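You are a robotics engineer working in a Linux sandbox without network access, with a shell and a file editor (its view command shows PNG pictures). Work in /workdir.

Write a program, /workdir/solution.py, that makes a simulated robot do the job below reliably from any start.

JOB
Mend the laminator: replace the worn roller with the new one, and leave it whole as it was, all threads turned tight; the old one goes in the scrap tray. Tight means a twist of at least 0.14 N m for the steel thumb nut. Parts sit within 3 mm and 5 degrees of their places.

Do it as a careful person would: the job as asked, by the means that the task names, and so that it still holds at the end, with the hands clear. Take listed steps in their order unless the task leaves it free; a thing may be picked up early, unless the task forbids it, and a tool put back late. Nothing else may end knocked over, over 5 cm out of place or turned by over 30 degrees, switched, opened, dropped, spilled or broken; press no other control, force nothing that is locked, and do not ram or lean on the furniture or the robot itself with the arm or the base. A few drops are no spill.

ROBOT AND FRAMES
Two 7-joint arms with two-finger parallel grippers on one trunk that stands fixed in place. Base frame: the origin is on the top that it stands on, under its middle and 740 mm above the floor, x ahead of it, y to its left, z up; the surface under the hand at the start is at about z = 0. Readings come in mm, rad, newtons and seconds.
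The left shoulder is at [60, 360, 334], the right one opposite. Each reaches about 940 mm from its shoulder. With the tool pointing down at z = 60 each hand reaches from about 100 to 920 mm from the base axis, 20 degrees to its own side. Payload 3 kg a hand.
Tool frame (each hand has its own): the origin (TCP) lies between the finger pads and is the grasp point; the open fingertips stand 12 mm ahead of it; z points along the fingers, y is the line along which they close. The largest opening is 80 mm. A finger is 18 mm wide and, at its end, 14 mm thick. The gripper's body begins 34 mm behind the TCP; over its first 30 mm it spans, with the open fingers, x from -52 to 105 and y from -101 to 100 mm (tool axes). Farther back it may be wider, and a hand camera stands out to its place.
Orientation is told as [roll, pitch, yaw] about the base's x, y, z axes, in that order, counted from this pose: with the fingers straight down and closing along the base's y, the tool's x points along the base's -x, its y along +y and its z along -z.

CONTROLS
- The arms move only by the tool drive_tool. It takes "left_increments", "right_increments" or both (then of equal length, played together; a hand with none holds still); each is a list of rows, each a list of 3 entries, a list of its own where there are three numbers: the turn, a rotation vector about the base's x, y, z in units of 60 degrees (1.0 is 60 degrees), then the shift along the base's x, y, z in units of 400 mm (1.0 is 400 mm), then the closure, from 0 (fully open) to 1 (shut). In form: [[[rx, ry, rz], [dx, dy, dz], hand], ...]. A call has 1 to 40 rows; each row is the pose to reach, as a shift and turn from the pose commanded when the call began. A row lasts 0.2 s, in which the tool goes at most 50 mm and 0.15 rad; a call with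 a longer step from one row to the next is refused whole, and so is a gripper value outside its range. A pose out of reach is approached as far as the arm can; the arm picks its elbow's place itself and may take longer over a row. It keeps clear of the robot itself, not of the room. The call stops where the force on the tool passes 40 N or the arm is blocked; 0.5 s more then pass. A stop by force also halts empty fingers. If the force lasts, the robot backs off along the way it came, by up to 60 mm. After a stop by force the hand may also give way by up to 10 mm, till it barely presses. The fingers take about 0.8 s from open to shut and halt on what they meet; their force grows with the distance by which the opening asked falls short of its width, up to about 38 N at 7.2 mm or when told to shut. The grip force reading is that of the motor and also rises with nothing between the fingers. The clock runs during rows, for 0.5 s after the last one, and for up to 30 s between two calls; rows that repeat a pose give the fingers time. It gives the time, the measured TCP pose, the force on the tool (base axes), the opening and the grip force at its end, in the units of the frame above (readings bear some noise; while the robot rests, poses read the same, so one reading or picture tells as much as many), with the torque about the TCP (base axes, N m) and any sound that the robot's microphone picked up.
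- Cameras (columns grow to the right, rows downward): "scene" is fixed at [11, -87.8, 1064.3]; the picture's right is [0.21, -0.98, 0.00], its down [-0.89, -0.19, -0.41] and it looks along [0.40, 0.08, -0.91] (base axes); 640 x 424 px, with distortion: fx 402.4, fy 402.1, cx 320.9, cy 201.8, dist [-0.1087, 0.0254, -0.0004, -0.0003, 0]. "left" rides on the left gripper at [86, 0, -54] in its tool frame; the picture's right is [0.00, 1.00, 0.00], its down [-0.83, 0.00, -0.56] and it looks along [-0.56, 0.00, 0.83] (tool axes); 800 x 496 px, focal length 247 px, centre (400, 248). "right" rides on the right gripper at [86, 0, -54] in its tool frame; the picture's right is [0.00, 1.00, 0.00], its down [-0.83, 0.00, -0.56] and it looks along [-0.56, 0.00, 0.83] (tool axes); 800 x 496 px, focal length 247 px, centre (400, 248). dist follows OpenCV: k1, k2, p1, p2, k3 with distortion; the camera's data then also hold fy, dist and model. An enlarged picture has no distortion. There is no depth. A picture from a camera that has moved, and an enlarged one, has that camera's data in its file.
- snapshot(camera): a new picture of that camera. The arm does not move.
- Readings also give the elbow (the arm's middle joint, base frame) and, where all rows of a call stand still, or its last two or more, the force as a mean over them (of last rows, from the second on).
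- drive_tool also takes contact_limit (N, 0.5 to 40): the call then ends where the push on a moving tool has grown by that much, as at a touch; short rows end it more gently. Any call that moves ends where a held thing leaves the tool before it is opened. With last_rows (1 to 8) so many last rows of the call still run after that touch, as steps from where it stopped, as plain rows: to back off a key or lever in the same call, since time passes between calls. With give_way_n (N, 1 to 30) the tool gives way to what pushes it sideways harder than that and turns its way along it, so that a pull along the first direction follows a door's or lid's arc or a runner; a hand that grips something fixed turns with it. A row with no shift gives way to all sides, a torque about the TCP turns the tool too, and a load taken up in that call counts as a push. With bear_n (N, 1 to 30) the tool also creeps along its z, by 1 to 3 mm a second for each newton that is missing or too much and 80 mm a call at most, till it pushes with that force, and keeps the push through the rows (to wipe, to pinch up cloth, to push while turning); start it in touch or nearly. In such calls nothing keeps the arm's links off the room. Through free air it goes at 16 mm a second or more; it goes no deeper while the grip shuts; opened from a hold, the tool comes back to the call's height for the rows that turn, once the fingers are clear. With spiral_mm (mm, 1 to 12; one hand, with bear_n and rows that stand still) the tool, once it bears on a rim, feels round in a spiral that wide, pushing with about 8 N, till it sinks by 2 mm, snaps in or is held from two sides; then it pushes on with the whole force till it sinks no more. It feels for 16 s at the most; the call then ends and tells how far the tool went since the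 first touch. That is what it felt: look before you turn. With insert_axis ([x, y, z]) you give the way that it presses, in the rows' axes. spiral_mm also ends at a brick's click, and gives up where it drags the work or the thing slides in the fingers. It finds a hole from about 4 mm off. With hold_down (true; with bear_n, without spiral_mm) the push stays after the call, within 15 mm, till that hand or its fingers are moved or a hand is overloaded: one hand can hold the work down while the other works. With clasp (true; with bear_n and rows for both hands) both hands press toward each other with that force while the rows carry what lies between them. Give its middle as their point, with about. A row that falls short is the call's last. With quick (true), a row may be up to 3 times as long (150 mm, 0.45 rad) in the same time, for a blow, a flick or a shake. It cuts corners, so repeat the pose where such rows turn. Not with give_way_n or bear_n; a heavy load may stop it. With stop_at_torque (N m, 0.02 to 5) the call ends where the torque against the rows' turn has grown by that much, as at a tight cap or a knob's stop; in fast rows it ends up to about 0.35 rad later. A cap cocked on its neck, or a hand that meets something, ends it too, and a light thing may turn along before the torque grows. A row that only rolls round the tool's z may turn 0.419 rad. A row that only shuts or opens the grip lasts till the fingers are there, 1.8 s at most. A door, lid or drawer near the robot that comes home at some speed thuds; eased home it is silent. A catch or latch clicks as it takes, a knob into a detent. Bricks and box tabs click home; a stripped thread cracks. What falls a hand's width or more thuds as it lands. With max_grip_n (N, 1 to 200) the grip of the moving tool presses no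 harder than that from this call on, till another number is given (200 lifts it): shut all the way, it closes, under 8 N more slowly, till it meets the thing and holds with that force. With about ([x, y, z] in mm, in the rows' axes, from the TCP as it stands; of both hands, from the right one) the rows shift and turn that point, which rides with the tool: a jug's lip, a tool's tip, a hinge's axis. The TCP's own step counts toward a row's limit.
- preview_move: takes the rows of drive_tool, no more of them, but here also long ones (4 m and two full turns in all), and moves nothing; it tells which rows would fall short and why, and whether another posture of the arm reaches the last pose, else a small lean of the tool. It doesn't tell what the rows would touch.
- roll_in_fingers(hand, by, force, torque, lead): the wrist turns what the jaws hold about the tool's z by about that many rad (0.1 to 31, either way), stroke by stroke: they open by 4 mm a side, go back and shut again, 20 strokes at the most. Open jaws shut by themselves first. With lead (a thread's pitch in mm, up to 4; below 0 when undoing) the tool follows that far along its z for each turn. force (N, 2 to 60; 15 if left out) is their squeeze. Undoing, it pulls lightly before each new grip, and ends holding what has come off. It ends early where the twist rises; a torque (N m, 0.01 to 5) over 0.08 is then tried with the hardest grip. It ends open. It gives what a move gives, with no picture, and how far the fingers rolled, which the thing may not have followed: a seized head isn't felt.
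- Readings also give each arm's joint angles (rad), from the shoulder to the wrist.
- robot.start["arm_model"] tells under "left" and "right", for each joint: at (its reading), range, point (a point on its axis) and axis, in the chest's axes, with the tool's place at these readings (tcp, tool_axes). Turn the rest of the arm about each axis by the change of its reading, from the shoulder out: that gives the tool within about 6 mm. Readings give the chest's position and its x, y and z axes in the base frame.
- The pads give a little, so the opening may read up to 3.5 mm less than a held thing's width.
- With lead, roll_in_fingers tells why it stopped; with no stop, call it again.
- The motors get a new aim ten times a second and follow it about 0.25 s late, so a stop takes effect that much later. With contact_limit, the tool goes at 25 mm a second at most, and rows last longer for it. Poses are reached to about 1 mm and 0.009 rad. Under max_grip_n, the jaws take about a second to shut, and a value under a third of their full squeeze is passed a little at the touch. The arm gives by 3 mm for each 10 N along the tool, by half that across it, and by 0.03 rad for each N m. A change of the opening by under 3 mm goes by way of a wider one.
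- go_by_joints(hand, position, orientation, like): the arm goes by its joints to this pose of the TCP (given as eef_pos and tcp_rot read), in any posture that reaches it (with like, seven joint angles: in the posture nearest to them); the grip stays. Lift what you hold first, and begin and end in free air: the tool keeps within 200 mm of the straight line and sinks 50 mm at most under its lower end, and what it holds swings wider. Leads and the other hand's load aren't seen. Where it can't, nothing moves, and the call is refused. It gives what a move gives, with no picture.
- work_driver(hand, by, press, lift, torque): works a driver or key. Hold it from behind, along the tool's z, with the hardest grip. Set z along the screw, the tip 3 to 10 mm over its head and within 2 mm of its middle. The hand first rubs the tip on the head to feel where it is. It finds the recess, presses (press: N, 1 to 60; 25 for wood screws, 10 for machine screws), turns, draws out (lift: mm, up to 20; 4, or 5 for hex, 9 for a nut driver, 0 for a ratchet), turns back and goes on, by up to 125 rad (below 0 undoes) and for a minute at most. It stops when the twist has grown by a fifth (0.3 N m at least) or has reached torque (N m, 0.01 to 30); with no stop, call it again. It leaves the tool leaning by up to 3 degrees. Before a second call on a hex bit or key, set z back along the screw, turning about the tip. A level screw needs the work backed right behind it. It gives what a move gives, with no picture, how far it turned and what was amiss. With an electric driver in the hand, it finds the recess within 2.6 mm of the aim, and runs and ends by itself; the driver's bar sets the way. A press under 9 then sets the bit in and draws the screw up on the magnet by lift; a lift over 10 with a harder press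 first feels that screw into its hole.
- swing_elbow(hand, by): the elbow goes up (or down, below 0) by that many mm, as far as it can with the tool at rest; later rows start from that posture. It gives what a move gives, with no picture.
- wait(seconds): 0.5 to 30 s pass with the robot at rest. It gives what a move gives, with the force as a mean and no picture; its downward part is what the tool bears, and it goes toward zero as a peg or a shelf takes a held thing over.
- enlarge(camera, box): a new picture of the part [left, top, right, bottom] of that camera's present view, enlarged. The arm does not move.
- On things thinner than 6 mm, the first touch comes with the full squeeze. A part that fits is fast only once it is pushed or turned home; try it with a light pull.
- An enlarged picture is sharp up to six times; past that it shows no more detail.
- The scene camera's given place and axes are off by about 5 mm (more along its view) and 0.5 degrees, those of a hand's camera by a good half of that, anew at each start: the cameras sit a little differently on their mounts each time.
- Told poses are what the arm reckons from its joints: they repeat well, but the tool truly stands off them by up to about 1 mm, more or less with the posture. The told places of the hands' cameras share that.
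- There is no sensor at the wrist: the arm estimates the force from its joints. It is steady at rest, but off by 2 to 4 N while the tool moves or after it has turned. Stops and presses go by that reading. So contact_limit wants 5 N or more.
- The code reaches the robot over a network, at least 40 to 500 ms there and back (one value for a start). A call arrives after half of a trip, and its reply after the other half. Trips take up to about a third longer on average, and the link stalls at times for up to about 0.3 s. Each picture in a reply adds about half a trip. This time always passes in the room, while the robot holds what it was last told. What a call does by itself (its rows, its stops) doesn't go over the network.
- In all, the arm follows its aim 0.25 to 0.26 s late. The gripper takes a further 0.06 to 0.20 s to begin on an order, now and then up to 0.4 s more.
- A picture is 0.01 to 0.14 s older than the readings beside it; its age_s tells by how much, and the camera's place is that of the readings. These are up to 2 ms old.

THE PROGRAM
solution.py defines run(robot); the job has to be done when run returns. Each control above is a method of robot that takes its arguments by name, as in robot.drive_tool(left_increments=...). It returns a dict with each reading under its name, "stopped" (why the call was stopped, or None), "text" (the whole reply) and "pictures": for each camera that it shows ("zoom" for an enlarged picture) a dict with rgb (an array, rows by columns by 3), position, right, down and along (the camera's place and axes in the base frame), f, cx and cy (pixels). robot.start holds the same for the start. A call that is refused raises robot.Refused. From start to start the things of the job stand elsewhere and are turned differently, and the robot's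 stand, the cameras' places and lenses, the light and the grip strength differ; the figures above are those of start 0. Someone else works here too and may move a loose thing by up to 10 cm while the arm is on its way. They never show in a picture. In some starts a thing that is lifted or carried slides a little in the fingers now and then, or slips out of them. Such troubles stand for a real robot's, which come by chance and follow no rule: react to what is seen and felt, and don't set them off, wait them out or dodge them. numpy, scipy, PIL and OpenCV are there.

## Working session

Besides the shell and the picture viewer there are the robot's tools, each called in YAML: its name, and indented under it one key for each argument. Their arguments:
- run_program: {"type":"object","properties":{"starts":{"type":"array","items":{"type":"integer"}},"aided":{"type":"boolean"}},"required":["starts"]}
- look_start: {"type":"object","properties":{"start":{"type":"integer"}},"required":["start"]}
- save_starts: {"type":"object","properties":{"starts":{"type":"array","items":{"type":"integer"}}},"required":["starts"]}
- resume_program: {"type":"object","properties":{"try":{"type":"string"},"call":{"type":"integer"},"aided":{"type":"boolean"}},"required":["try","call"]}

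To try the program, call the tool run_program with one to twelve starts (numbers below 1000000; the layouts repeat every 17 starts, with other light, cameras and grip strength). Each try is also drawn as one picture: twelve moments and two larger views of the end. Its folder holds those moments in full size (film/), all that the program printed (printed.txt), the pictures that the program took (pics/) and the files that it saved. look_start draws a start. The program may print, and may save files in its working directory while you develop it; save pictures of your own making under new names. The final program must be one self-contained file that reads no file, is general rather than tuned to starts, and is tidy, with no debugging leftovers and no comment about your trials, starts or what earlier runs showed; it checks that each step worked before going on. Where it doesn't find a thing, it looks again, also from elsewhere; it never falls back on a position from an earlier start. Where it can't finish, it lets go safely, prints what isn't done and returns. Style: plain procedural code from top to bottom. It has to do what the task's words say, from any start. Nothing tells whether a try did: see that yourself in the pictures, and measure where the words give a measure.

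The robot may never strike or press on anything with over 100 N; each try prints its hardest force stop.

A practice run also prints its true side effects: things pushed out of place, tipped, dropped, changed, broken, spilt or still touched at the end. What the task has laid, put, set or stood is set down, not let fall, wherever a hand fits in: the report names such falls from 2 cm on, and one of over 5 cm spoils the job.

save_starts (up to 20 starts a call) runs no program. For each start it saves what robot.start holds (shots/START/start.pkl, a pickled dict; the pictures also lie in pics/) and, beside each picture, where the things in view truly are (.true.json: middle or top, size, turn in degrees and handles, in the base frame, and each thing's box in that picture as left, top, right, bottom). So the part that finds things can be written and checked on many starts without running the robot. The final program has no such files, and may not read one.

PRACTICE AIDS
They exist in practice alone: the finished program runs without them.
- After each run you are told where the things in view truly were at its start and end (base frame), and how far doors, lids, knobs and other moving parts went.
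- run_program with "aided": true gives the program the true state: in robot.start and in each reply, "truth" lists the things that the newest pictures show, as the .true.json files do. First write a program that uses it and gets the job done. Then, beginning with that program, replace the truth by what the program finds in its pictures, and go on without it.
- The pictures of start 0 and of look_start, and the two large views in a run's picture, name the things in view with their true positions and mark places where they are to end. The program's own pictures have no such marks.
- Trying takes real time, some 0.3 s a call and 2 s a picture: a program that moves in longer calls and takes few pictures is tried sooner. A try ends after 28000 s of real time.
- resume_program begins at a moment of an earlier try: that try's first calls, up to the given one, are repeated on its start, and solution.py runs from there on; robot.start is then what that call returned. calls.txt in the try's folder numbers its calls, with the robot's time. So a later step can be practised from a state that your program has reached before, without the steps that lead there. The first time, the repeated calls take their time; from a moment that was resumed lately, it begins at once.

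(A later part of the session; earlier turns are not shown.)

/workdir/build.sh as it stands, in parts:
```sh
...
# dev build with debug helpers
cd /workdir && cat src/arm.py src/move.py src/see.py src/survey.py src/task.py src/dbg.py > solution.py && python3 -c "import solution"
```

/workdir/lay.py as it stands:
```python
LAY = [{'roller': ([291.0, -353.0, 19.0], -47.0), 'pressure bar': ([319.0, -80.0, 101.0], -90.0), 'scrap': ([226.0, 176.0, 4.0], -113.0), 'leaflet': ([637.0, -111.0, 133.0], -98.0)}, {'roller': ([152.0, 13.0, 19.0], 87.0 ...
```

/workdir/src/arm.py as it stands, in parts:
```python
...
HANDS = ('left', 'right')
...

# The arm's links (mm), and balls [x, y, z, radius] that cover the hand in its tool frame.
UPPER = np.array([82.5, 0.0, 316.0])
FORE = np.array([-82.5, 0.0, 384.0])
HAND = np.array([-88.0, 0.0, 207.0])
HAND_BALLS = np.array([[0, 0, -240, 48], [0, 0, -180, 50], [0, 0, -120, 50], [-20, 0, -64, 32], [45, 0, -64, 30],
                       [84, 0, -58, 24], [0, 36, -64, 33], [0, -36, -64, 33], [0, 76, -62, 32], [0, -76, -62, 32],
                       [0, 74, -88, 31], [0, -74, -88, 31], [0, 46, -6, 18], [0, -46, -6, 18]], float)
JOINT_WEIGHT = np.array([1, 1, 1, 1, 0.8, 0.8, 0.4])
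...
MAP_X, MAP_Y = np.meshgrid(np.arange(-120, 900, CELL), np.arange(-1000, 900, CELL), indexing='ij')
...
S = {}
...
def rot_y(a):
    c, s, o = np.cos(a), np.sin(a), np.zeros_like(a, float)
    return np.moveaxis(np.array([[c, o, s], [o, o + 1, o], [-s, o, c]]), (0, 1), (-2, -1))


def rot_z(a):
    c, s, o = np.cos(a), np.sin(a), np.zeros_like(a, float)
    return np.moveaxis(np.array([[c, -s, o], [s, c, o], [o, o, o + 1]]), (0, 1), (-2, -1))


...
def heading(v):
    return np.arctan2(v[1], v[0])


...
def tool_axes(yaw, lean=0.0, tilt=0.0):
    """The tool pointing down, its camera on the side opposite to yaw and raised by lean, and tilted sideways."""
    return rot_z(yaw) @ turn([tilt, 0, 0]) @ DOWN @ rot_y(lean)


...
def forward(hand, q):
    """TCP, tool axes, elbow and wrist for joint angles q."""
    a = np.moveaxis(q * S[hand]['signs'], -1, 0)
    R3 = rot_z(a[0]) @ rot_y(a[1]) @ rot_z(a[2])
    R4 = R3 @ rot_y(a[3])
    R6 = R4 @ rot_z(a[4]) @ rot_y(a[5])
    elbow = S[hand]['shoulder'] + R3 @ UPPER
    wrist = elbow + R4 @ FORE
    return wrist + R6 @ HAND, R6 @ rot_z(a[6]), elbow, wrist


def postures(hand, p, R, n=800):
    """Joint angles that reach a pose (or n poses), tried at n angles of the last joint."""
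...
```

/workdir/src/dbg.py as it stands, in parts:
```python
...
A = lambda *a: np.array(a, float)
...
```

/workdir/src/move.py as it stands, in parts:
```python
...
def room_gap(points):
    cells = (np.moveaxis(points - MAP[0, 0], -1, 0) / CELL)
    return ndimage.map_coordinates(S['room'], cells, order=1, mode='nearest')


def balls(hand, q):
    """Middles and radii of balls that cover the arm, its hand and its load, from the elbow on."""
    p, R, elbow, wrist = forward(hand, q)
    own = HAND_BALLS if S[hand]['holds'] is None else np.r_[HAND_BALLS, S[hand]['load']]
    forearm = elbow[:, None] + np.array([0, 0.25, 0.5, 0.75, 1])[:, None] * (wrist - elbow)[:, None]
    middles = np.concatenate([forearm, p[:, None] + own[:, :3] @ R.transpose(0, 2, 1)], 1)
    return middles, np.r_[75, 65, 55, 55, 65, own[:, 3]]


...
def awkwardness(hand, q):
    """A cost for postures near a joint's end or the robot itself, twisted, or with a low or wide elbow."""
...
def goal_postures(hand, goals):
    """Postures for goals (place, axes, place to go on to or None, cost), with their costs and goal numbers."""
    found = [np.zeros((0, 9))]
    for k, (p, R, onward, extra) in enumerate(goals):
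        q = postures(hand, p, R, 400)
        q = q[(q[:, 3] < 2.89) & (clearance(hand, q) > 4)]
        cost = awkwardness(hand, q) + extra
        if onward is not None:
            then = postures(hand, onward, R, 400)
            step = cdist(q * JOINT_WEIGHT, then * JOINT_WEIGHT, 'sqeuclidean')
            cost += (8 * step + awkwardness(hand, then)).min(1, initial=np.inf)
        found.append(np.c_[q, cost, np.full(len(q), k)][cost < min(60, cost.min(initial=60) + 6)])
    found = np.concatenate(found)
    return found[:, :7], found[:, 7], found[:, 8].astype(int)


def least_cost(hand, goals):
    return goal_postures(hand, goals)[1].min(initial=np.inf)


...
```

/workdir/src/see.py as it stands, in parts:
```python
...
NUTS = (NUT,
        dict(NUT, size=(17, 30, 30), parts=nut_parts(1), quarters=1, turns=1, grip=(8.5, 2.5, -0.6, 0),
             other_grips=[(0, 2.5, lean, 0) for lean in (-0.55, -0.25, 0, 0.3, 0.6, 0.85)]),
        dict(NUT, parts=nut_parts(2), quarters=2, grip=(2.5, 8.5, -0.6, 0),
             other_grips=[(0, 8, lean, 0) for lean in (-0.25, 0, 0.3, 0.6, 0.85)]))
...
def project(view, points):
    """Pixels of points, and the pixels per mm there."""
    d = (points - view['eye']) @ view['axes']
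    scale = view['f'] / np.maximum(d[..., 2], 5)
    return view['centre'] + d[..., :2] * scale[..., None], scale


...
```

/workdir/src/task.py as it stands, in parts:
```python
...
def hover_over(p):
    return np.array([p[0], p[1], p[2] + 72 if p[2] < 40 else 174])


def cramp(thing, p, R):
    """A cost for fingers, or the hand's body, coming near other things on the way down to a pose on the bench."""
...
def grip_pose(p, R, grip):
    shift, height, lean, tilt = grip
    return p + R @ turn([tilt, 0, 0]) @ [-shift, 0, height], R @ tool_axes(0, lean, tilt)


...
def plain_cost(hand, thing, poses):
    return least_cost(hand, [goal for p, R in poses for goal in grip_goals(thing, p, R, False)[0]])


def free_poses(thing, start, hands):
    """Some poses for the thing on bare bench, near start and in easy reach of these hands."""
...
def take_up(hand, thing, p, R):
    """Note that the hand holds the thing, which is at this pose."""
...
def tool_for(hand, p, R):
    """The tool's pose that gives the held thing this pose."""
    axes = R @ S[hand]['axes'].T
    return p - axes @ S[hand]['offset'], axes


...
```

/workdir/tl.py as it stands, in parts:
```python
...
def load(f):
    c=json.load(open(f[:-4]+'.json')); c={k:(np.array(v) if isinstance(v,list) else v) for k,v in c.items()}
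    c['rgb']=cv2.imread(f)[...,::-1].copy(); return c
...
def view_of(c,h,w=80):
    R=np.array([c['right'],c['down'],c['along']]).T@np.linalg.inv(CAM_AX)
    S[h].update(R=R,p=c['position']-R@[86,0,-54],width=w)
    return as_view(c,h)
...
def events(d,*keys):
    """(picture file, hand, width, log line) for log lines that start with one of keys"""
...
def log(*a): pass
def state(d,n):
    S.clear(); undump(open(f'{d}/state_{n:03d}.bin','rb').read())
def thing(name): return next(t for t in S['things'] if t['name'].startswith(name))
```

```bash
cd /workdir && cat > t25.py <<'E'
from tl import *
d='runs/027_start9'; state(d,106); print(LAY[9]['leaflet'], S['edges'])
for h,q in (('right',[ 1.49,0.7,-0.84,2.64,0.22,-0.26,0.98]),('left',[ 0.9,0.86,-0.03,1.91,-0.04,-0.24,0.06]),('left',[ 1.54,1.05,-0.67,1.6,-0.05,0.62,1.65])):
    m,r=balls(h,A(*q)[None]); print(h); print(np.c_[m[0],r,room_gap(m)[0]-r][2:9].round())
H=S['heights']; j=np.argmin(abs(MAP_Y[0]+183)); print([(int(x),int(z)) for x,z in zip(MAP_X[:,0],H[:,j]) if 480<x<800][::2])
d='runs/027_start0'; state(d,166); print(LAY[0]['leaflet'])
for h,q in (('right',[ 1.48,0.87,-0.5,2.05,0.04,-0.19,0.68]),):
    m,r=balls(h,A(*q)[None]); print(h); print(np.c_[m[0],r,room_gap(m)[0]-r][2:9].round())
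E
python3 t25.py; sed -n 136,163p runs/027_start4/log.txt | cut -c1-250; cat shots/9/pics/000_scene.true.json | head -c 1500
```

```text
([633.0, -337.0, 133.0], -91.0) (np.float64(776.0), np.float64(-872.0), np.float64(408.0))
right
[[ 234. -158.  371.   55.  206.]
 [ 280. -177.  287.   55.  114.]
 [ 327. -196.  203.   65.   18.]
 [ 372. -135.  258.   48.   95.]
 [ 404. -146.  208.   50.   62.]
 [ 436. -158.  159.   50.   58.]
 [ 482. -175.  124.   32.   58.]]
left
[[ 316.   51.  314.   55.  209.]
 [ 352.   10.  232.   55.  123.]
 [ 388.  -30.  150.   65.   50.]
 [ 418.  -74.  228.   48.   97.]
 [ 440. -101.  178.   50.   73.]
 [ 462. -127.  129.   50.   59.]
 [ 494. -164.   95.   32.   36.]]
left
[[ 244.  -47.  322.   55.  171.]
 [ 305.  -98.  265.   55.   93.]
 [ 367. -150.  208.   65.   28.]
 [ 383. -239.  232.   48.   73.]
 [ 413. -225.  183.   50.   50.]
 [ 444. -211.  133.   50.   58.]
 [ 487. -190.   98.   32.   43.]]
[(488, 0), (504, 0), (520, 0), (536, 20), (552, 60), (568, 100), (584, 140), (600, 180), (616, 220), (632, 260), (648, 275), (664, 275), (680, 275), (696, 275), (712, 275), (728, 275), (744, 275), (760, 275), (776, 275), (792, 900)]
([637.0, -111.0, 133.0], -98.0)
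right
[[222. -18. 322.  55. 163.]
 [270.  12. 242.  55.  74.]
 [319.  41. 161.  65. -24.]
 [324. 108. 227.  48.  79.]
 [354. 125. 178.  50.  54.]
 [383. 141. 128.  50.  62.]
 [425. 165.  94.  32. 109.]]
STEP first nut bench [4.02 3.76] [0. 0.] right
hop right [ 464.85 -254.2   473.01] [ 0.79 -0.33 -0.46  1.99 -0.09  1.68 -0.84] dq 0.05 None 358.8
hop right [ 498.58 -148.68  445.16] [ 1.09 -0.35 -0.57  2.11 -0.18  1.24 -1.86] dq 0.04 None 361.0
hop right [451.16  21.29 376.5 ] [ 1.11 -0.05 -0.31  2.02 -0.1   1.15 -1.97] dq 0.07 None 362.4
hop right [343.16 158.78 257.41] [ 1.13  0.25 -0.06  1.93 -0.02  1.05 -2.08] dq 0.03 None 363.9
hop right [280.7  155.22  89.  ] [ 0.94  0.6   0.1   1.86  0.45  1.11 -2.53] dq 0.00 None 365.3
pic 116 right w None
glimpse first nut right score 0.82 [280.   154.67   8.5 ] 0.0
level first nut support 0.94 2 [279.26 153.7    8.5 ] -2.1 |T steel  [279, 154, 9] y149.0 t180 z[0.0, 17.0]; steel  [269, -278, 117] y-90.0 t0 z[108.0, 125.0]
glide right [281.74 154.03  89.  ] -> [282.2 153.2  88.6] F [ 0.9 -2.3 -2.1] w 47.5 [ 0.93  0.6   0.1   1.87  0.45  1.11 -2.54] {} None [] 368.2
glide right [281.74 154.03  17.  ] -> [281.4 154.   17.2] F [0.2 0.2 2.5] w 47.5 [ 0.95  0.75  0.1   1.82  0.47  1.01 -2.58] {'contact_limit': 12} None [] 371.7
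pic 119 right w None
at grip first nut support 0.95 [280.71 153.44   8.52] [ 1.45 -0.27  0.01] |T steel  [279, 154, 9] y149.0 t180 z[0.0, 17.0]; steel  [269, -278, 117] y-90.0 t0 z[108.0, 125.0]
glide right None -> [281.4 154.   17. ] F [0.41 0.04 2.2 ] w 29.0 [ 0.95  0.75  0.1   1.82  0.47  1.01 -2.58] {'max_grip_n': 200} None [] 373.8
glide right [281.4 154.   25. ] -> [281.3 154.2  24.8] F [ 0.3  0.  -2.7] w 29.0 [ 0.95  0.73  0.1   1.83  0.47  1.02 -2.58] {'contact_limit': 15} None [] 374.9
glide right [281.4 154.   89. ] -> [281.6 154.2  89.4] F [-0.3  1.4 -1.8] w 29.0 [ 0.96  0.6   0.08  1.86  0.46  1.12 -2.53] {} None [] 377.3
pic 123 scene w None
TROUBLE the right arm found no clear way |T roller [113, -184, 19] y-59.0 t0 z[0.0, 38.0]; pressu [269, -180, 101] y-90.0 t0 z[94.0, 108.0]; steel  [279, 154, 81] y149.0 t180 z[72.0, 90.0]; steel  [269, -278, 117] y-90.0 t0 z[108.0, 125.0]; worn r [2
glide right [281.4 154.2 174. ] -> [281.5 153.8 173.5] F [ 0.6  0.8 -0.6] w 28.4 [ 0.93  0.45  0.1   1.87  0.43  1.25 -2.47] {} None [] 380.7
glide right [281.5 153.8  12. ] -> [281.3 154.1  17.4] F [-0.3 -1.   1.8] w 28.4 [ 0.95  0.75  0.1   1.82  0.46  1.02 -2.57] {'contact_limit': 8} stopped in row 17 (right hand): the force on the tool changed by as much as was asked; the commanded pos
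glide right None -> [281.3 154.   17.3] F [-0.34 -0.66  1.02] w 47.5 [ 0.95  0.75  0.1   1.82  0.46  1.02 -2.57] {} None [] 389.7
glide right [281.3 154.   89.3] -> [281.  153.3  89.2] F [ 0.1 -0.4 -0.9] w 47.5 [ 0.93  0.6   0.11  1.87  0.44  1.11 -2.52] {} None [] 391.3
glide right None -> [281.2 153.6  89.4] F [ 0.12 -0.99 -0.88] w 79.6 [ 0.93  0.6   0.11  1.87  0.44  1.11 -2.52] {} None [] 392.6
hop right [242.77 206.29 342.25] [ 1.18  0.14  0.07  1.87  0.06  1.14 -1.55] dq 0.00 None 395.1
hop right [419.31  81.23 373.84] [ 0.94  0.03 -0.05  1.92  0.02  1.18 -0.76] dq 0.05 None 397.0
hop right [531.8  -94.85 402.01] [ 0.7  -0.07 -0.18  1.98 -0.02  1.22  0.02] dq 0.08 None 398.9
hop right [ 487.68 -226.62  454.33] [ 0.49 -0.18 -0.18  1.92 -0.    1.67  0.07] dq 0.03 None 400.5
hop right [ 400. -330.  520.] [ 0.28 -0.29 -0.18  1.86  0.01  2.12  0.13] dq 0.01 None 401.9
{"time_s": 0.0, "things": [{"name": "roller", "centre": [228.0, -471.0, 19.0], "size": [164.0, 38.0, 38.0], "yaw": 140.0, "tilt": 0, "foot_top_z": [0.0, 38.0], "box": [397, 147, 430, 197]}, {"name": "pressure bar", "centre": [319.0, -230.0, 101.0], "size": [226.0, 26.0, 14.0], "yaw": -90.0, "tilt": 0, "foot_top_z": [94.0, 108.0], "box": [308, 162, 369, 221]}, {"name": "steel thumb nut", "centre": [319.0, -132.0, 117.0], "size": [30.0, 30.0, 17.0], "yaw": -90.0, "tilt": 0, "foot_top_z": [108.0, 125.0], "box": [310, 202, 323, 215]}, {"name": "steel thumb nut", "centre": [319.0, -328.0, 117.0], "size": [30.0, 30.0, 17.0], "yaw": -90.0, "tilt": 0, "foot_top_z": [108.0, 125.0], "box": [357, 156, 368, 167]}, {"name": "worn roller", "centre": [319.0, -230.0, 75.0], "size": [164.0, 38.0, 38.0], "yaw": -90.0, "tilt": 0, "foot_top_z": [56.0, 94.0], "box": [324, 174, 364, 216]}, {"name": "scrap", "top": [240.0, 42.0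, 4.0], "size": [224.0, 114.0], "yaw": -79.0}, {"name": "leaflet", "centre": [633.0, -337.0, 133.0], "size": [420.0, 193.0, 265.0], "yaw": -91.0, "tilt": 0, "foot_top_z": [0.0, 265.0], "box": [196, 34, 342, 197]}]}
```

```bash
cd /workdir && ls runs/027_start9 runs/027_start9/film | head -60; ls runs | tail -30
```

```text
runs/027_start9:
calls.txt
film
film.png
log.txt
pics
printed.txt
solution.py
state_050.bin
state_080.bin
state_106.bin
state_126.bin
state_145.bin
state_172.bin
state_188.bin
state_207.bin
state_236.bin

runs/027_start9/film:
00_0s.png
01_18s.png
02_42s.png
03_60s.png
04_81s.png
05_173s.png
06_306s.png
07_430s.png
08_463s.png
09_529s.png
10_603s.png
11_658s.png
023_start28
024_start0
024_start18
024_start26
024_start28
025_start29
025_start30
025_start31
025_start32
025_start33
025_start34
025_start35
025_start36
025_start37
025_start38
025_start39
025_start43
026_start0
027_start0
027_start1
027_start10
027_start11
027_start2
027_start3
027_start4
027_start5
027_start6
027_start7
027_start8
027_start9
```

```bash
cd /workdir && cat > t25.py <<'E'
from tl import *
def wr(h,q):
    a=A(*q)*S[h]['signs']; R5=rot_z(a[0])@rot_y(a[1])@rot_z(a[2])@rot_y(a[3])@rot_z(a[4])
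    p,R,e,w=forward(h,A(*q)); print(h,'wrist',w.round(),'axis y',R5[:,1],'z',R5[:,2])
    for s in (-1,1):
        print('  side',s,[ (k,[int(room_gap((w+s*k*R5[:,1]-b*R5[:,2])[None])[0]) for b in (0,50,100,150)]) for k in (0,40,80)])
d='runs/027_start9'; state(d,106); print(S['left']['signs'],S['right']['signs'],S['left']['range'])
for h,q in (('right',[ 1.49,0.7,-0.84,2.64,0.22,-0.26,0.98]),('left',[ 0.9,0.86,-0.03,1.91,-0.04,-0.24,0.06]),('left',[ 1.54,1.05,-0.67,1.6,-0.05,0.62,1.65])): wr(h,q)
for l in open(d+'/log.txt'):
    if 'blocked' in l: print(l[:210])
d='runs/027_start0'; state(d,166)
wr('right',[ 1.48,0.87,-0.5,2.05,0.04,-0.19,0.68])
E
python3 t25.py; cat runs/027_start9/printed.txt | tail; python3 - <<'E'
import cv2,glob,numpy as np
fs=sorted(glob.glob('/workdir/runs/027_start9/pics/*scene.png')); print(fs)
ims=[cv2.imread(f)[40:330,150:560] for f in fs[2:6]]
cv2.imwrite('/workdir/m.png',cv2.resize(np.vstack([np.hstack(ims[:2]),np.hstack(ims[2:])]),None,fx=1.6,fy=1.6))
E
```

```text
[-1.  1. -1.  1. -1.  1. -1.] [1. 1. 1. 1. 1. 1. 1.] [[-2.86 -1.73 -2.86  0.1  -2.86 -0.58 -3.65]
 [ 2.86  1.73  2.86  3.04  2.86  3.12  2.08]]
right wrist [ 327. -196.  203.] axis y [-0.45  0.76 -0.47] z [ 0.33 -0.35 -0.88]
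  side -1 [(0, [82, 126, 170, 215]), (40, [101, 145, 189, 233]), (80, [123, 164, 207, 251])]
  side 1 [(0, [82, 126, 170, 215]), (40, [63, 108, 154, 201]), (80, [47, 94, 143, 192])]
left wrist [388. -30. 150.] axis y [0.79 0.61 0.04] z [ 0.25 -0.27 -0.93]
  side -1 [(0, [114, 140, 177, 219]), (40, [81, 114, 157, 202]), (80, [56, 96, 142, 189])]
  side 1 [(0, [114, 140, 177, 219]), (40, [150, 171, 202, 239]), (80, [129, 158, 186, 215])]
left wrist [ 367. -150.  208.] axis y [0.78 0.29 0.56] z [ 0.63 -0.35 -0.69]
  side -1 [(0, [93, 122, 158, 197]), (40, [65, 100, 138, 182]), (80, [43, 83, 128, 174])]
  side 1 [(0, [93, 122, 158, 197]), (40, [126, 148, 181, 218]), (80, [162, 179, 207, 243])]
glide right [ 499.99 -181.53   17.  ] -> [ 500.2 -181.1   59.3] F [ 1.  -1.1 -0.1] w 48.1 [ 1.49  0.7  -0.84  2.64  0.22 -0.26  0.98] {'contact_limit': 12} stopped in row 5 (right hand): the arm was blocked (fo
glide left [ 501.22 -180.2    17.  ] -> [ 502.6 -181.8   30.7] F [ 1.3  0.8 -1. ] w 47.7 [ 0.9   0.86 -0.03  1.91 -0.04 -0.24  0.06] {'contact_limit': 12} stopped in row 8 (left hand): the arm was blocked (fore
glide left [ 500.28 -182.52   17.  ] -> [ 501.1 -185.8   31.4] F [-2.1 -0.5  0.3] w 47.7 [ 1.54  1.05 -0.67  1.6  -0.05  0.62  1.65] {'contact_limit': 12} stopped in row 8 (left hand): the arm was blocked (fore
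glide left [ 500.49 -179.43   17.  ] -> [ 501.3 -179.3   39. ] F [1.2 0.  0.2] w 47.7 [ 1.09  0.84 -0.21  1.93  0.01 -0.21  0.28] {'contact_limit': 12} stopped in row 7 (left hand): the arm was blocked (forearm
glide right [ 498.89 -179.32   17.  ] -> [ 498.8 -178.6   56.1] F [ 0.7 -0.6  0.9] w 48.1 [ 1.36  0.67 -0.74  2.66  0.19 -0.38  0.83] {'contact_limit': 12} stopped in row 5 (right hand): the arm was blocked (fo
right wrist [319.  41. 161.] axis y [-0.83  0.42 -0.36] z [ 0.44  0.11 -0.89]
  side -1 [(0, [41, 87, 135, 184]), (40, [57, 100, 144, 191]), (80, [85, 117, 159, 203])]
  side 1 [(0, [41, 87, 135, 184]), (40, [42, 87, 136, 185]), (80, [67, 104, 147, 194])]
While clearing the hands: the right arm found no clear way
While clearing the hands: the right arm found no clear way
Trying again: the fingers did not get down round the first nut
Trying again: the fingers did not get down round the first nut
Trying again: the right arm found no clear way
While clearing the hands: the right arm found no clear way
While clearing the hands: the right arm found no clear way
While clearing the hands: the right arm found no clear way
Trying again: the fingers did not get down round the first nut
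Stopped: the first nut could not be brought to the bench. Not done: first nut to the bench, second nut to the bench, bar to the bench, worn roller to the tray, new roller to the seat, bar to the seat, first nut to the seat, second nut to the seat, worn roller to the tray.
['/workdir/runs/027_start9/pics/000_scene.png', '/workdir/runs/027_start9/pics/092_scene.png', '/workdir/runs/027_start9/pics/121_scene.png', '/workdir/runs/027_start9/pics/141_scene.png', '/workdir/runs/027_start9/pics/160_scene.png', '/workdir/runs/027_start9/pics/185_scene.png', '/workdir/runs/027_start9/pics/207_scene.png', '/workdir/runs/027_start9/pics/224_scene.png', '/workdir/runs/027_start9/pics/249_scene.png', '/workdir/runs/027_start9/pics/274_scene.png']
```

View /workdir/m.png

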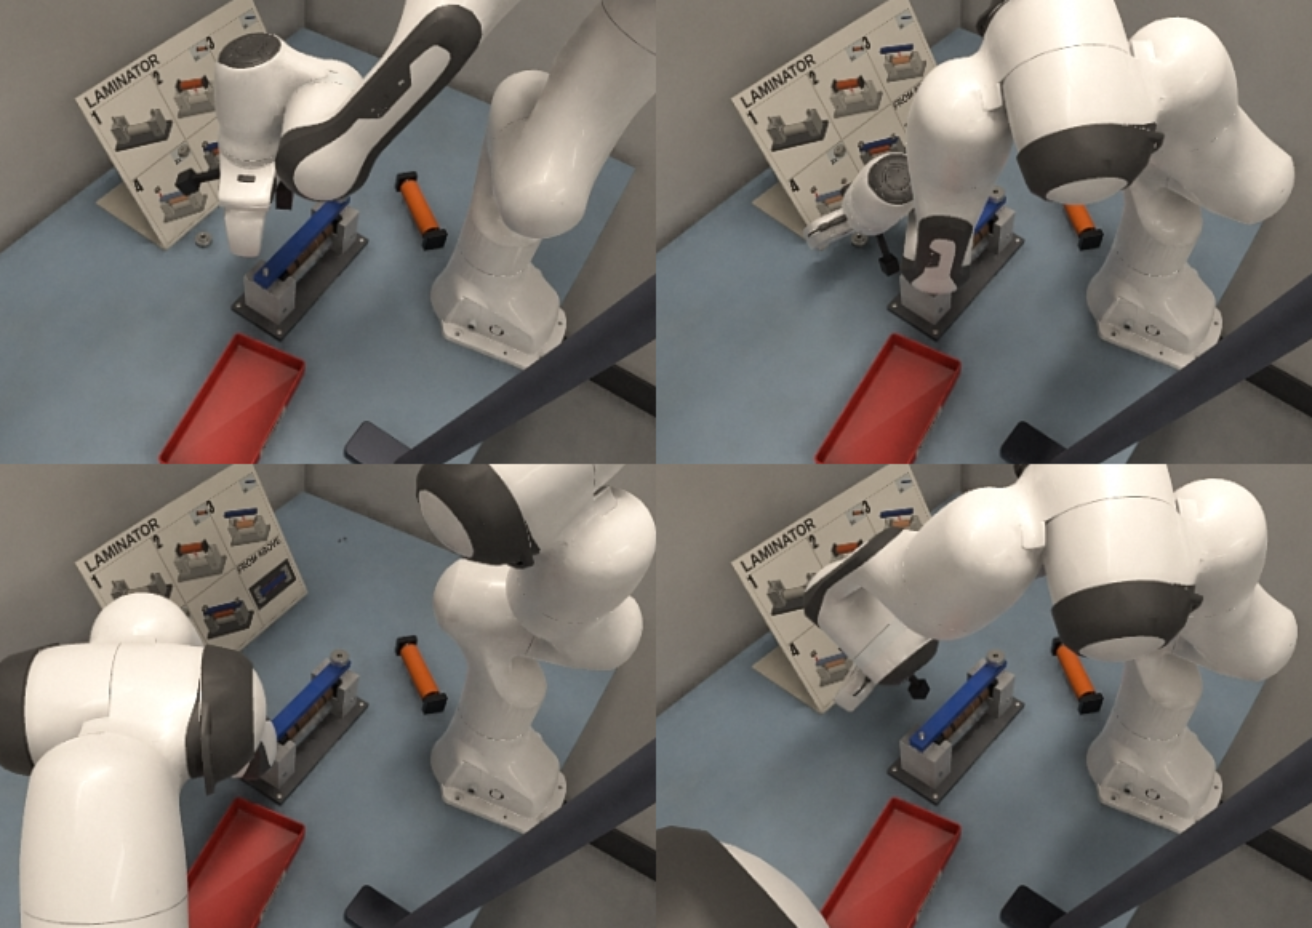

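```bash
cd /workdir && cat > t26.py <<'E'
from tl import *
d='runs/027_start4'; state(d,107); S['blocked']=[]
t=thing('first'); h='right'
S[h]['q']=A(0.96,0.6,0.08,1.86,0.46,1.12,-2.53); S[h]['p'],S[h]['R']=forward(h,S[h]['q'])[:2]
print(S[h]['p'],S[h]['R'])
t['kind']=NUTS[2]; axes=tool_axes(0,-0.6,0).T
take_up(h,t,S[h]['p']+A(0,0,-8.5),S[h]['R']@axes)
t['kind']=NUTS[1]; S[h]['axes']=S[h]['axes']@rot_y(-1.5)
poses=free_poses(t,S[h]['p'],{h}); 
for p,R in poses:
    tcp,ax=tool_for(h,p,R)
    print(p,round(np.degrees(heading(R[:,0]))),'plain %.1f'%plain_cost(h,t,[(p,R)]),'cramp %.1f'%cramp(t,tcp,ax),'rel %.1f'%least_cost(h,[(hover_over(tcp),ax,tcp,0)]), 'nposture',len(postures(h,tcp,ax,400)))
E
python3 t26.py
```

```text
[282.8  156.04  90.95] [[ 0.82  0.13 -0.56]
 [ 0.1  -0.99 -0.07]
 [-0.56  0.   -0.83]]
[312. 160.  15.] 0 plain inf cramp inf rel inf nposture 29
[312. 160.  15.] 30 plain inf cramp 0.0 rel 6.7 nposture 30
[312. 160.  15.] 60 plain inf cramp 0.0 rel 10.8 nposture 24
[312. 160.  15.] 90 plain 3.2 cramp inf rel 8.0 nposture 29
[312. 160.  15.] 120 plain inf cramp inf rel 7.9 nposture 32
[312. 160.  15.] 150 plain inf cramp inf rel inf nposture 44
[312. 160.  15.] 180 plain inf cramp inf rel 1.3 nposture 68
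[312. 160.  15.] -150 plain 1.9 cramp inf rel 1.5 nposture 164
[312. 160.  15.] -120 plain 2.6 cramp inf rel inf nposture 23
[312. 160.  15.] -90 plain 6.1 cramp inf rel inf nposture 86
[312. 160.  15.] -60 plain 12.4 cramp inf rel inf nposture 68
[312. 160.  15.] -30 plain inf cramp inf rel inf nposture 34
[384. 160.  15.] 0 plain 4.3 cramp inf rel inf nposture 22
[384. 160.  15.] 30 plain inf cramp 0.9 rel 21.3 nposture 5
[384. 160.  15.] 60 plain inf cramp 0.0 rel inf nposture 0
[384. 160.  15.] 90 plain inf cramp 0.0 rel 14.5 nposture 18
```

```bash
cd /workdir && python3 - <<'E'
import re
s=open('src/arm.py').read()
s=s.replace('''    """TCP, tool axes, elbow and wrist for joint angles q."""''','''    """TCP, tool axes, elbow, wrist and the side to which the forearm bulges, for joint angles q."""''')
s=s.replace("return wrist + R6 @ HAND, R6 @ rot_z(a[6]), elbow, wrist\n","return wrist + R6 @ HAND, R6 @ rot_z(a[6]), elbow, wrist, R6[..., 1] * S[hand]['signs'][0]\n")
s=s.replace("""# The arm's links (mm), and balls [x, y, z, radius] that cover the hand in its tool frame.
""","""# The arm's links (mm); balls that cover the forearm [share of its length, shift to the side, radius], and balls
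# that cover the hand [x, y, z, radius] in its tool frame.
""")
s=s.replace("HAND_BALLS = np","ARM_BALLS = np.array([[0, 0, 75], [0.25, 0, 65], [0.5, 20, 60], [0.75, 75, 52], [1, 80, 60], [1, 0, 62]])\nHAND_BALLS = np",1)
open('src/arm.py','w').write(s)
s=open('src/move.py').read()
s=s.replace("p, R, elbow, wrist = forward(hand, q)\n    own","p, R, elbow, wrist, side = forward(hand, q)\n    own")
s=s.replace("""    forearm = elbow[:, None] + np.array([0, 0.25, 0.5, 0.75, 1])[:, None] * (wrist - elbow)[:, None]
""","""    forearm = elbow[:, None] + ARM_BALLS[:, :2] @ np.stack([wrist - elbow, side], 1)
""")
s=s.replace("np.r_[75, 65, 55, 55, 65, own[:, 3]]","np.r_[ARM_BALLS[:, 2], own[:, 3]]")
s=s.replace("""            then = postures(hand, onward, R, 400)
            step = cdist(q * JOINT_WEIGHT, then * JOINT_WEIGHT, 'sqeuclidean')
            cost += (8 * step + awkwardness(hand, then)).min(1, initial=np.inf)
""","""            then = postures(hand, onward, R, 400)
            step = cdist(q * JOINT_WEIGHT, then * JOINT_WEIGHT, 'sqeuclidean')
            gap = (room_gap(balls(hand, then)[0][:, :len(ARM_BALLS)]) - ARM_BALLS[:, 2]).min(1)
            cost += (8 * step + awkwardness(hand, then) + (np.maximum(0, 35 - gap) / 5) ** 2).min(1, initial=np.inf)
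""")
open('src/move.py','w').write(s)
E
for s in 5 10 11 6; do grep "^BRING\|^STEP" runs/027_start$s/log.txt | tail -4 | cut -c1-100; grep TROUBLE runs/027_start$s/log.txt | tail -1; done
cat > t27.py <<'E'
from tl import *
for s,name in ((5,'nut'),(10,'nut'),(11,'bar'),(6,'nut')):
    d=f'runs/027_start{s}'; l=[l for l in open(d+'/log.txt') if l.startswith('BRING')][-1].split()
    state(d,int(l[1])); S['blocked']=[]; t=thing(l[2]); k=t['kind']
    print('==',s,t['name'],t['p'],k.get('quarters'),np.degrees(heading(t['R'][:,0])),'frame',S['frame']['p'],'leaflet',LAY[s]['leaflet'])
    rows=[]
    for grip in [k['grip']]+k['other_grips']:
        turns=k['turns'] if grip==k['grip'] else max(2,k['turns'])
        for yaw in 2*np.pi*np.arange(turns)/turns:
            tcp,ax=grip_pose(t['p'],t['R']@rot_z(yaw),grip)
            m=np.linspace(tcp,hover_over(tcp),5)[:,None]+HAND_BALLS[:-2,:3]@ax.T
            g=(room_gap(m)-HAND_BALLS[:-2,3]).min(0)
            rows.append((g.min(),g.argmin(),grip,round(np.degrees(heading(-ax[:,0]))),cramp(t,tcp,ax),[least_cost(h,[(hover_over(tcp),ax,tcp,0)]) for h in HANDS],[len(postures(h,hover_over(tcp),ax,400)) for h in HANDS]))
    for r in sorted(rows,key=lambda r:-r[0])[:6]: print('%.0f'%r[0],*r[1:4],'cramp %.1f'%r[4],A(*r[5]),r[6])
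E
python3 t27.py
```

```text
BRING 140 second nut bench
STEP second nut bench [inf inf] [0. 0.] left
BRING 145 second nut bench
STEP second nut bench [inf inf] [0. 0.] left
TROUBLE the left arm found no clear way |T roller [324, -496, 19] y79.0 t0 z[0.0, 38.0]; pressu [319, -130, 101] y-90.0 t0 z[94.0, 108.0]; steel  [344, 80, 9] y15.0 t0 z[0.0, 17.0]; steel  [398, -268, 9] y159.0 t180 z[0.0, 17.0]; worn r [319, -130, 75] y-90.0 t0 z[56.0, 94.0]; scrap [228, 185, 4] y-123.0 tNone zNone
BRING 293 first nut seat
STEP first nut seat [inf inf] [21.28  0.31] left
BRING 298 first nut seat
STEP first nut seat [inf inf] [24.28  0.31] left
TROUBLE the left arm found no clear way |T roller [319, -131, 75] y90.0 t0 z[56.0, 94.0]; pressu [318, -129, 101] y-90.0 t0 z[94.0, 108.0]; steel  [392, -26, 9] y-151.0 t0 z[0.0, 17.0]; steel  [184, -136, 9] y75.0 t0 z[0.0, 17.0]; worn r [411, 163, 23] y-90.0 t0 z[4.0, 42.0]; scrap [404, 151, 4] y-90.0 tNone zNone
BRING 377 bar seat
STEP bar seat [inf inf] [21.29  3.21] left
BRING 382 bar seat
STEP bar seat [inf inf] [24.29  3.21] left
TROUBLE the left arm found no clear way |T roller [319, -130, 75] y90.0 t0 z[56.0, 94.0]; pressu [402, -127, 7] y-87.0 t0 z[0.0, 14.0]; steel  [430, 40, 9] y-43.0 t0 z[0.0, 17.0]; steel  [441, -64, 9] y-15.0 t0 z[0.0, 17.0]; worn r [239, 161, 23] y-54.0 t0 z[4.0, 42.0]; scrap [250, 156, 4] y-54.0 tNone zNone
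BRING 177 second nut bench
STEP second nut bench [inf inf] [0. 0.] left
BRING 184 second nut bench
STEP second nut bench [inf inf] [0. 0.] left
TROUBLE the left arm found no clear way |T roller [449, -271, 19] y-38.0 t0 z[0.0, 38.0]; pressu [319, 20, 101] y-90.0 t0 z[94.0, 108.0]; steel  [190, 172, 9] y-107.0 t0 z[0.0, 17.0]; steel  [270, -138, 15] y-83.0 t90 z[-6.0, 36.0]; worn r [319, 20, 75] y-90.0 t0 z[56.0, 94.0]; scrap [314, 338, 4] y-81.0 tNone zNone
== 5 second nut [ 398.69 -268.06    8.5 ] 2 -125.22585611966157 frame [ 312.14 -133.85  101.  ] leaflet ([557.0, -131.0, 133.0], -94.0)
-8 5 (0, 8, 0.3, 0) -5 cramp inf [5.12 0.85] [30, 63]
-11 9 (0, 8, 0.3, 0) 25 cramp inf [3.37 0.79] [33, 62]
-13 3 (0, 8, 0.3, 0) 175 cramp inf [8.66 2.73] [40, 185]
-14 4 (0, 8, 0, 0) -5 cramp inf [2.81 5.72] [35, 96]
-15 9 (0, 8, 0.3, 0) 115 cramp inf [29.63  2.95] [30, 95]
-15 5 (0, 8, 0.3, 0) -35 cramp inf [7.27 1.12] [25, 63]
== 10 first nut [390.72 -24.77   8.5 ] 0 -109.5777626249572 frame [ 326.93 -134.68  101.  ] leaflet ([588.0, -259.0, 133.0], -78.0)
6 11 (0, 8, 0.85, 0) 70 cramp inf [inf inf] [95, 46]
3 7 (0, 8, -0.55, 0) -110 cramp inf [inf inf] [72, 28]
1 4 (0, 8, 0.6, 0) 70 cramp inf [inf inf] [64, 48]
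-5 3 (0, 8, -0.25, 0) -170 cramp inf [0.41 0.44] [46, 50]
-8 8 (0, 8, -0.25, 0) -140 cramp inf [0.49 0.42] [47, 42]
-9 8 (0, 8, 0.85, 0) 100 cramp inf [inf inf] [132, 47]
== 11 bar [ 400.47 -129.69    7.  ] None 92.68245495707677 frame [ 317.1  -139.07  101.  ] leaflet ([620.0, -61.0, 133.0], -97.0)
-32 8 (10, 7.4, 0, 0) 93 cramp inf [inf inf] [25, 60]
-32 9 (10, 7.4, 0, 0) -87 cramp inf [inf inf] [42, 47]
-32 8 (-70, 9, 0, 0) 93 cramp inf [inf inf] [33, 53]
-32 9 (-70, 9, 0, 0) -87 cramp inf [inf inf] [39, 60]
-32 8 (-70, 9, 0.3, 0) 93 cramp inf [inf inf] [54, 53]
-32 9 (-70, 9, 0.3, 0) -87 cramp inf [inf inf] [34, 89]
== 6 second nut [360.57 -64.48  15.  ] 1 1.1628086487137517 frame [311.07  17.94 101.  ] leaflet ([583.0, 58.0, 133.0], -107.0)
-23 5 (0, 2.5, -0.25, 0) -179 cramp inf [inf inf] [43, 56]
-24 5 (0, 2.5, -0.55, 0) -179 cramp inf [inf inf] [41, 53]
-24 5 (0, 2.5, 0.6, 0) 1 cramp inf [inf inf] [39, 53]
-26 4 (0, 2.5, 0.3, 0) 1 cramp inf [inf inf] [44, 55]
-30 4 (0, 2.5, 0, 0) 1 cramp inf [inf inf] [48, 56]
-32 3 (0, 2.5, 0, 0) -179 cramp inf [inf inf] [48, 57]
```

```bash
cd /workdir && for d in runs/02[2345]_start*; do n=$(grep -c "TROUBLE" $d/log.txt); [ $n -gt 0 ] && { echo "== $d $n $(tail -1 $d/printed.txt | cut -c1-60)"; grep -h "left the tool\|left the fingers" $d/log.txt | grep -v "^TROUBLE the .* fell short\|^TROUBLE the .* was stopped" | cut -c1-130 | head -4;  grep -h "^TROUBLE" $d/log.txt | grep "left the" | sed 's/.*|T//; s/ z\[[^]]*\]//g; s/scrap.*//' | head -4; }; done
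```

```text
== runs/024_start0 6 Stopped: the first nut could not be brought to the seat. Not
== runs/024_start18 6 Stopped: the worn roller could not be brought to the tray. N
== runs/024_start26 8 Stopped: the first nut could not be brought to the seat. Not
glide left [445.02 176.92  13.73] -> [445.1 176.4  37.4] F [-1.3 -0.3  2.2] w 0.0 [ 0.45  0.34  0.    2.61 -0.    0.19 -1.65] {'co
 roller [228, -471, 19] y140.0 t0; pressu [440, 168, 7] y-120.0 t0; steel  [418, -24, 9] y105.0 t0; steel  [439, -122, 9] y-77.0 t0; worn r [319, -230, 75] y-90.0 t0; 
== runs/024_start28 6 Stopped: the first nut could not be brought to the seat. Not
== runs/025_start29 2 Done.
glide left [400.17  87.9   86.8 ] -> [400.3  87.5  86.6] F [1.6 2.2 1.2] w 0.0 [ 0.62  0.19  0.05  2.61 -0.02  0.33  0.17] {} stop
 roller [212, -525, 19] y18.0 t0; pressu [319, -230, 101] y-90.0 t0; steel  [400, -16, 9] y-165.0 t0; steel  [399, 89, 9] y26.0 t0; worn r [319, -230, 75] y-90.0 t0; 
== runs/025_start30 7 Stopped: the worn roller could not be brought to the tray. N
== runs/025_start31 7 Stopped: the worn roller could not be brought to the tray. N
== runs/025_start32 6 Stopped: the worn roller could not be brought to the tray. N
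== runs/025_start33 4 Done.
== runs/025_start34 8 Stopped: the worn roller could not be brought to the tray. N
hop left [369.91 -31.64 180.54] [ 0.63  0.04  0.27  2.55  0.07  0.33 -0.72] dq 0.32 stopped (left hand): the held thing left the t
 roller [291, -353, 19] y-47.0 t0; pressu [319, -79, 101] y-90.0 t0; steel  [384, 136, 9] y-122.0 t0; steel  [184, -145, 9] y75.0 t0; worn r [319, -80, 75] y-90.0 t0; 
== runs/025_start35 13 Stopped: the first nut could not be brought to the seat. Not
hop left [394.94 410.7  136.73] [ 0.15  0.12 -0.59  2.57 -2.4  -0.41 -0.6 ] dq 0.33 stopped (left hand): the held thing left the t
hop right [351.25 -92.05 177.12] [ 1.5  -0.2  -0.75  2.69 -0.41  0.69 -0.1 ] dq 0.74 stopped (right hand): the held thing left the
hop right [422.64 126.17 121.58] [ 0.81  0.51  0.14  1.91 -0.21  0.84 -2.25] dq 0.52 stopped (right hand): the held thing left the
 roller [152, 13, 19] y87.0 t0; pressu [439, -224, 7] y-180.0 t0; steel  [430, 111, 9] y105.0 t0; steel  [249, -152, 9] y-75.0 t0; worn r [451, 383, 19] y-57.0 t0; 
 roller [161, -127, 19] y-152.0 t180; pressu [439, -224, 7] y-180.0 t0; steel  [430, 111, 9] y105.0 t0; steel  [249, -152, 9] y-75.0 t0; worn r [254, 299, 23] y60.0 t0; 
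 roller [319, 70, 75] y-90.0 t180; pressu [319, 69, 101] y-90.0 t0; steel  [392, 31, 9] y-164.0 t180; steel  [249, -152, 9] y-75.0 t0; worn r [254, 299, 23] y60.0 t0; 
== runs/025_start36 13 Stopped: the bar could not be brought to the seat. Not done:
== runs/025_start37 6 Stopped: the worn roller could not be brought to the tray. N
== runs/025_start38 6 Stopped: the worn roller could not be brought to the tray. N
== runs/025_start39 8 Stopped: the second nut could not be brought to the seat. No
hop left [ 318.27 -228.01  174.  ] [ 1.06  0.47  0.1   1.85 -0.07  0.83  1.2 ] dq 0.44 stopped (left hand): the held thing left th
hop left [ 319.17 -227.99  174.  ] [ 1.04  0.47  0.12  1.85 -0.07  0.83  1.2 ] dq 0.15 stopped (left hand): the held thing left th
 roller [319, -130, 75] y-90.0 t0; pressu [320, -129, 101] y-90.0 t0; steel  [319, -32, 117] y-105.0 t0; steel  [197, -79, 9] y144.0 t180; worn r [229, 191, 23] y57.0 t0; 
 roller [319, -130, 75] y-90.0 t0; pressu [320, -129, 101] y-90.0 t0; steel  [319, -32, 117] y-105.0 t0; steel  [-2, -58, 15] y86.0 t90; worn r [229, 191, 23] y57.0 t0; 
== runs/025_start43 1 Done.grep: runs/022_start17/log.txt: No such file or directory
bash: [: -gt: unary operator expected
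grep: runs/022_start18/log.txt: No such file or directory
bash: [: -gt: unary operator expected
grep: runs/022_start19/log.txt: No such file or directory
bash: [: -gt: unary operator expected
grep: runs/022_start20/log.txt: No such file or directory
bash: [: -gt: unary operator expected
grep: runs/022_start21/log.txt: No such file or directory
bash: [: -gt: unary operator expected
grep: runs/022_start22/log.txt: No such file or directory
bash: [: -gt: unary operator expected
grep: runs/022_start23/log.txt: No such file or directory
bash: [: -gt: unary operator expected
grep: runs/022_start24/log.txt: No such file or directory
bash: [: -gt: unary operator expected
grep: runs/022_start25/log.txt: No such file or directory
bash: [: -gt: unary operator expected
```

```bash
cd /workdir && cat > t28.py <<'E'
from tl import *
d='runs/027_start8'; state(d,int([l for l in open(d+'/log.txt') if l.startswith('BRING')][0].split()[1]))
ev=events(d,'in hand new','seated? new','in hand worn','seated? bar')
for e in ev: print(e[0],e[3][:60])
E
python3 t28.py; grep -n "^BRING" runs/027_start8/log.txt | tr '\n' ';'; ls runs/027_start8/pics/*.png | head -30 | xargs -n1 basename | tr '\n' ' '
```

```text
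runs/027_start8/pics/375_left.png in hand new roller support 0.91 [318.58  69.65 171.51] moved
runs/027_start8/pics/383_left.png seated? new roller support 0.90 [-0.12 -0.12 -1.16] [-0.62  
runs/027_start8/pics/468_left.png seated? bar support 0.94 [-0.09  0.76  1.66] [ 0.26 -0.81 -0
56:BRING 47 first nut bench;93:BRING 78 first nut bench;131:BRING 102 first nut bench;157:BRING 115 first nut bench;193:BRING 137 first nut bench;226:BRING 156 first nut bench;272:BRING 186 second nut bench;314:BRING 221 second nut bench;323:BRING 225 bar bench;355:BRING 249 worn roller tray;408:BRING 296 worn roller tray;419:BRING 300 new roller seat;454:BRING 324 new roller seat;500:BRING 357 bar seat;537:BRING 384 bar seat;580:BRING 412 bar seat;620:BRING 440 first nut seat;657:BRING 468 first nut seat;713:BRING 511 second nut seat;769:BRING 555 worn roller tray;000_left.png 000_right.png 000_scene.png 008_left.png 009_right.png 010_left.png 011_right.png 012_zoom.png 014_zoom.png 019_left.png 023_left.png 026_left.png 033_left.png 042_right.png 045_right.png 050_right.png 054_right.png 059_left.png 060_right.png 069_right.png 073_right.png 077_right.png 087_scene.png 095_left.png 096_right.png 097_zoom.png 103_right.png 105_right.png 109_right.png 112_scene.png 
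```

```bash
cd /workdir && cat > t28.py <<'E'
from tl import *
d='runs/027_start8'; state(d,47)
ims=[]
for f,h in (('019','left'),('026','left'),('045','right'),('383','left')):
    c=load(f'{d}/pics/{f}_{h}.png'); v=view_of(c,h); F=S[h]['frame']; p=F['p']*[1,1,0]; R=F['R']
    im=c['rgb'][...,::-1].copy(); im=cv2.resize(im,None,fx=2,fy=2,interpolation=cv2.INTER_CUBIC)
    def box(x0,x1,y,z0,z1,col):
        C=np.array([[x,yy,z] for x in (x0,x1) for yy in (-y,y) for z in (z0,z1)]); u=(project(v,p+C@R.T)[0]+.5)*2-.5
        for i in range(8):
            for b in (1,2,4):
                if not i&b: cv2.line(im,tuple(u[i].round().astype(int)),tuple(u[i|b].round().astype(int)),col,1,cv2.LINE_AA)
    box(-125,125,50,0,8,(0,255,0)); box(66,113,35,8,90,(0,0,255)); box(-113,-66,35,8,90,(0,0,255))
    ims.append(im[100:800,300:1300])
cv2.imwrite('m.png',np.vstack([np.hstack(ims[:2]),np.hstack(ims[2:])]))
E
python3 t28.py
```

```text
(no output)
```

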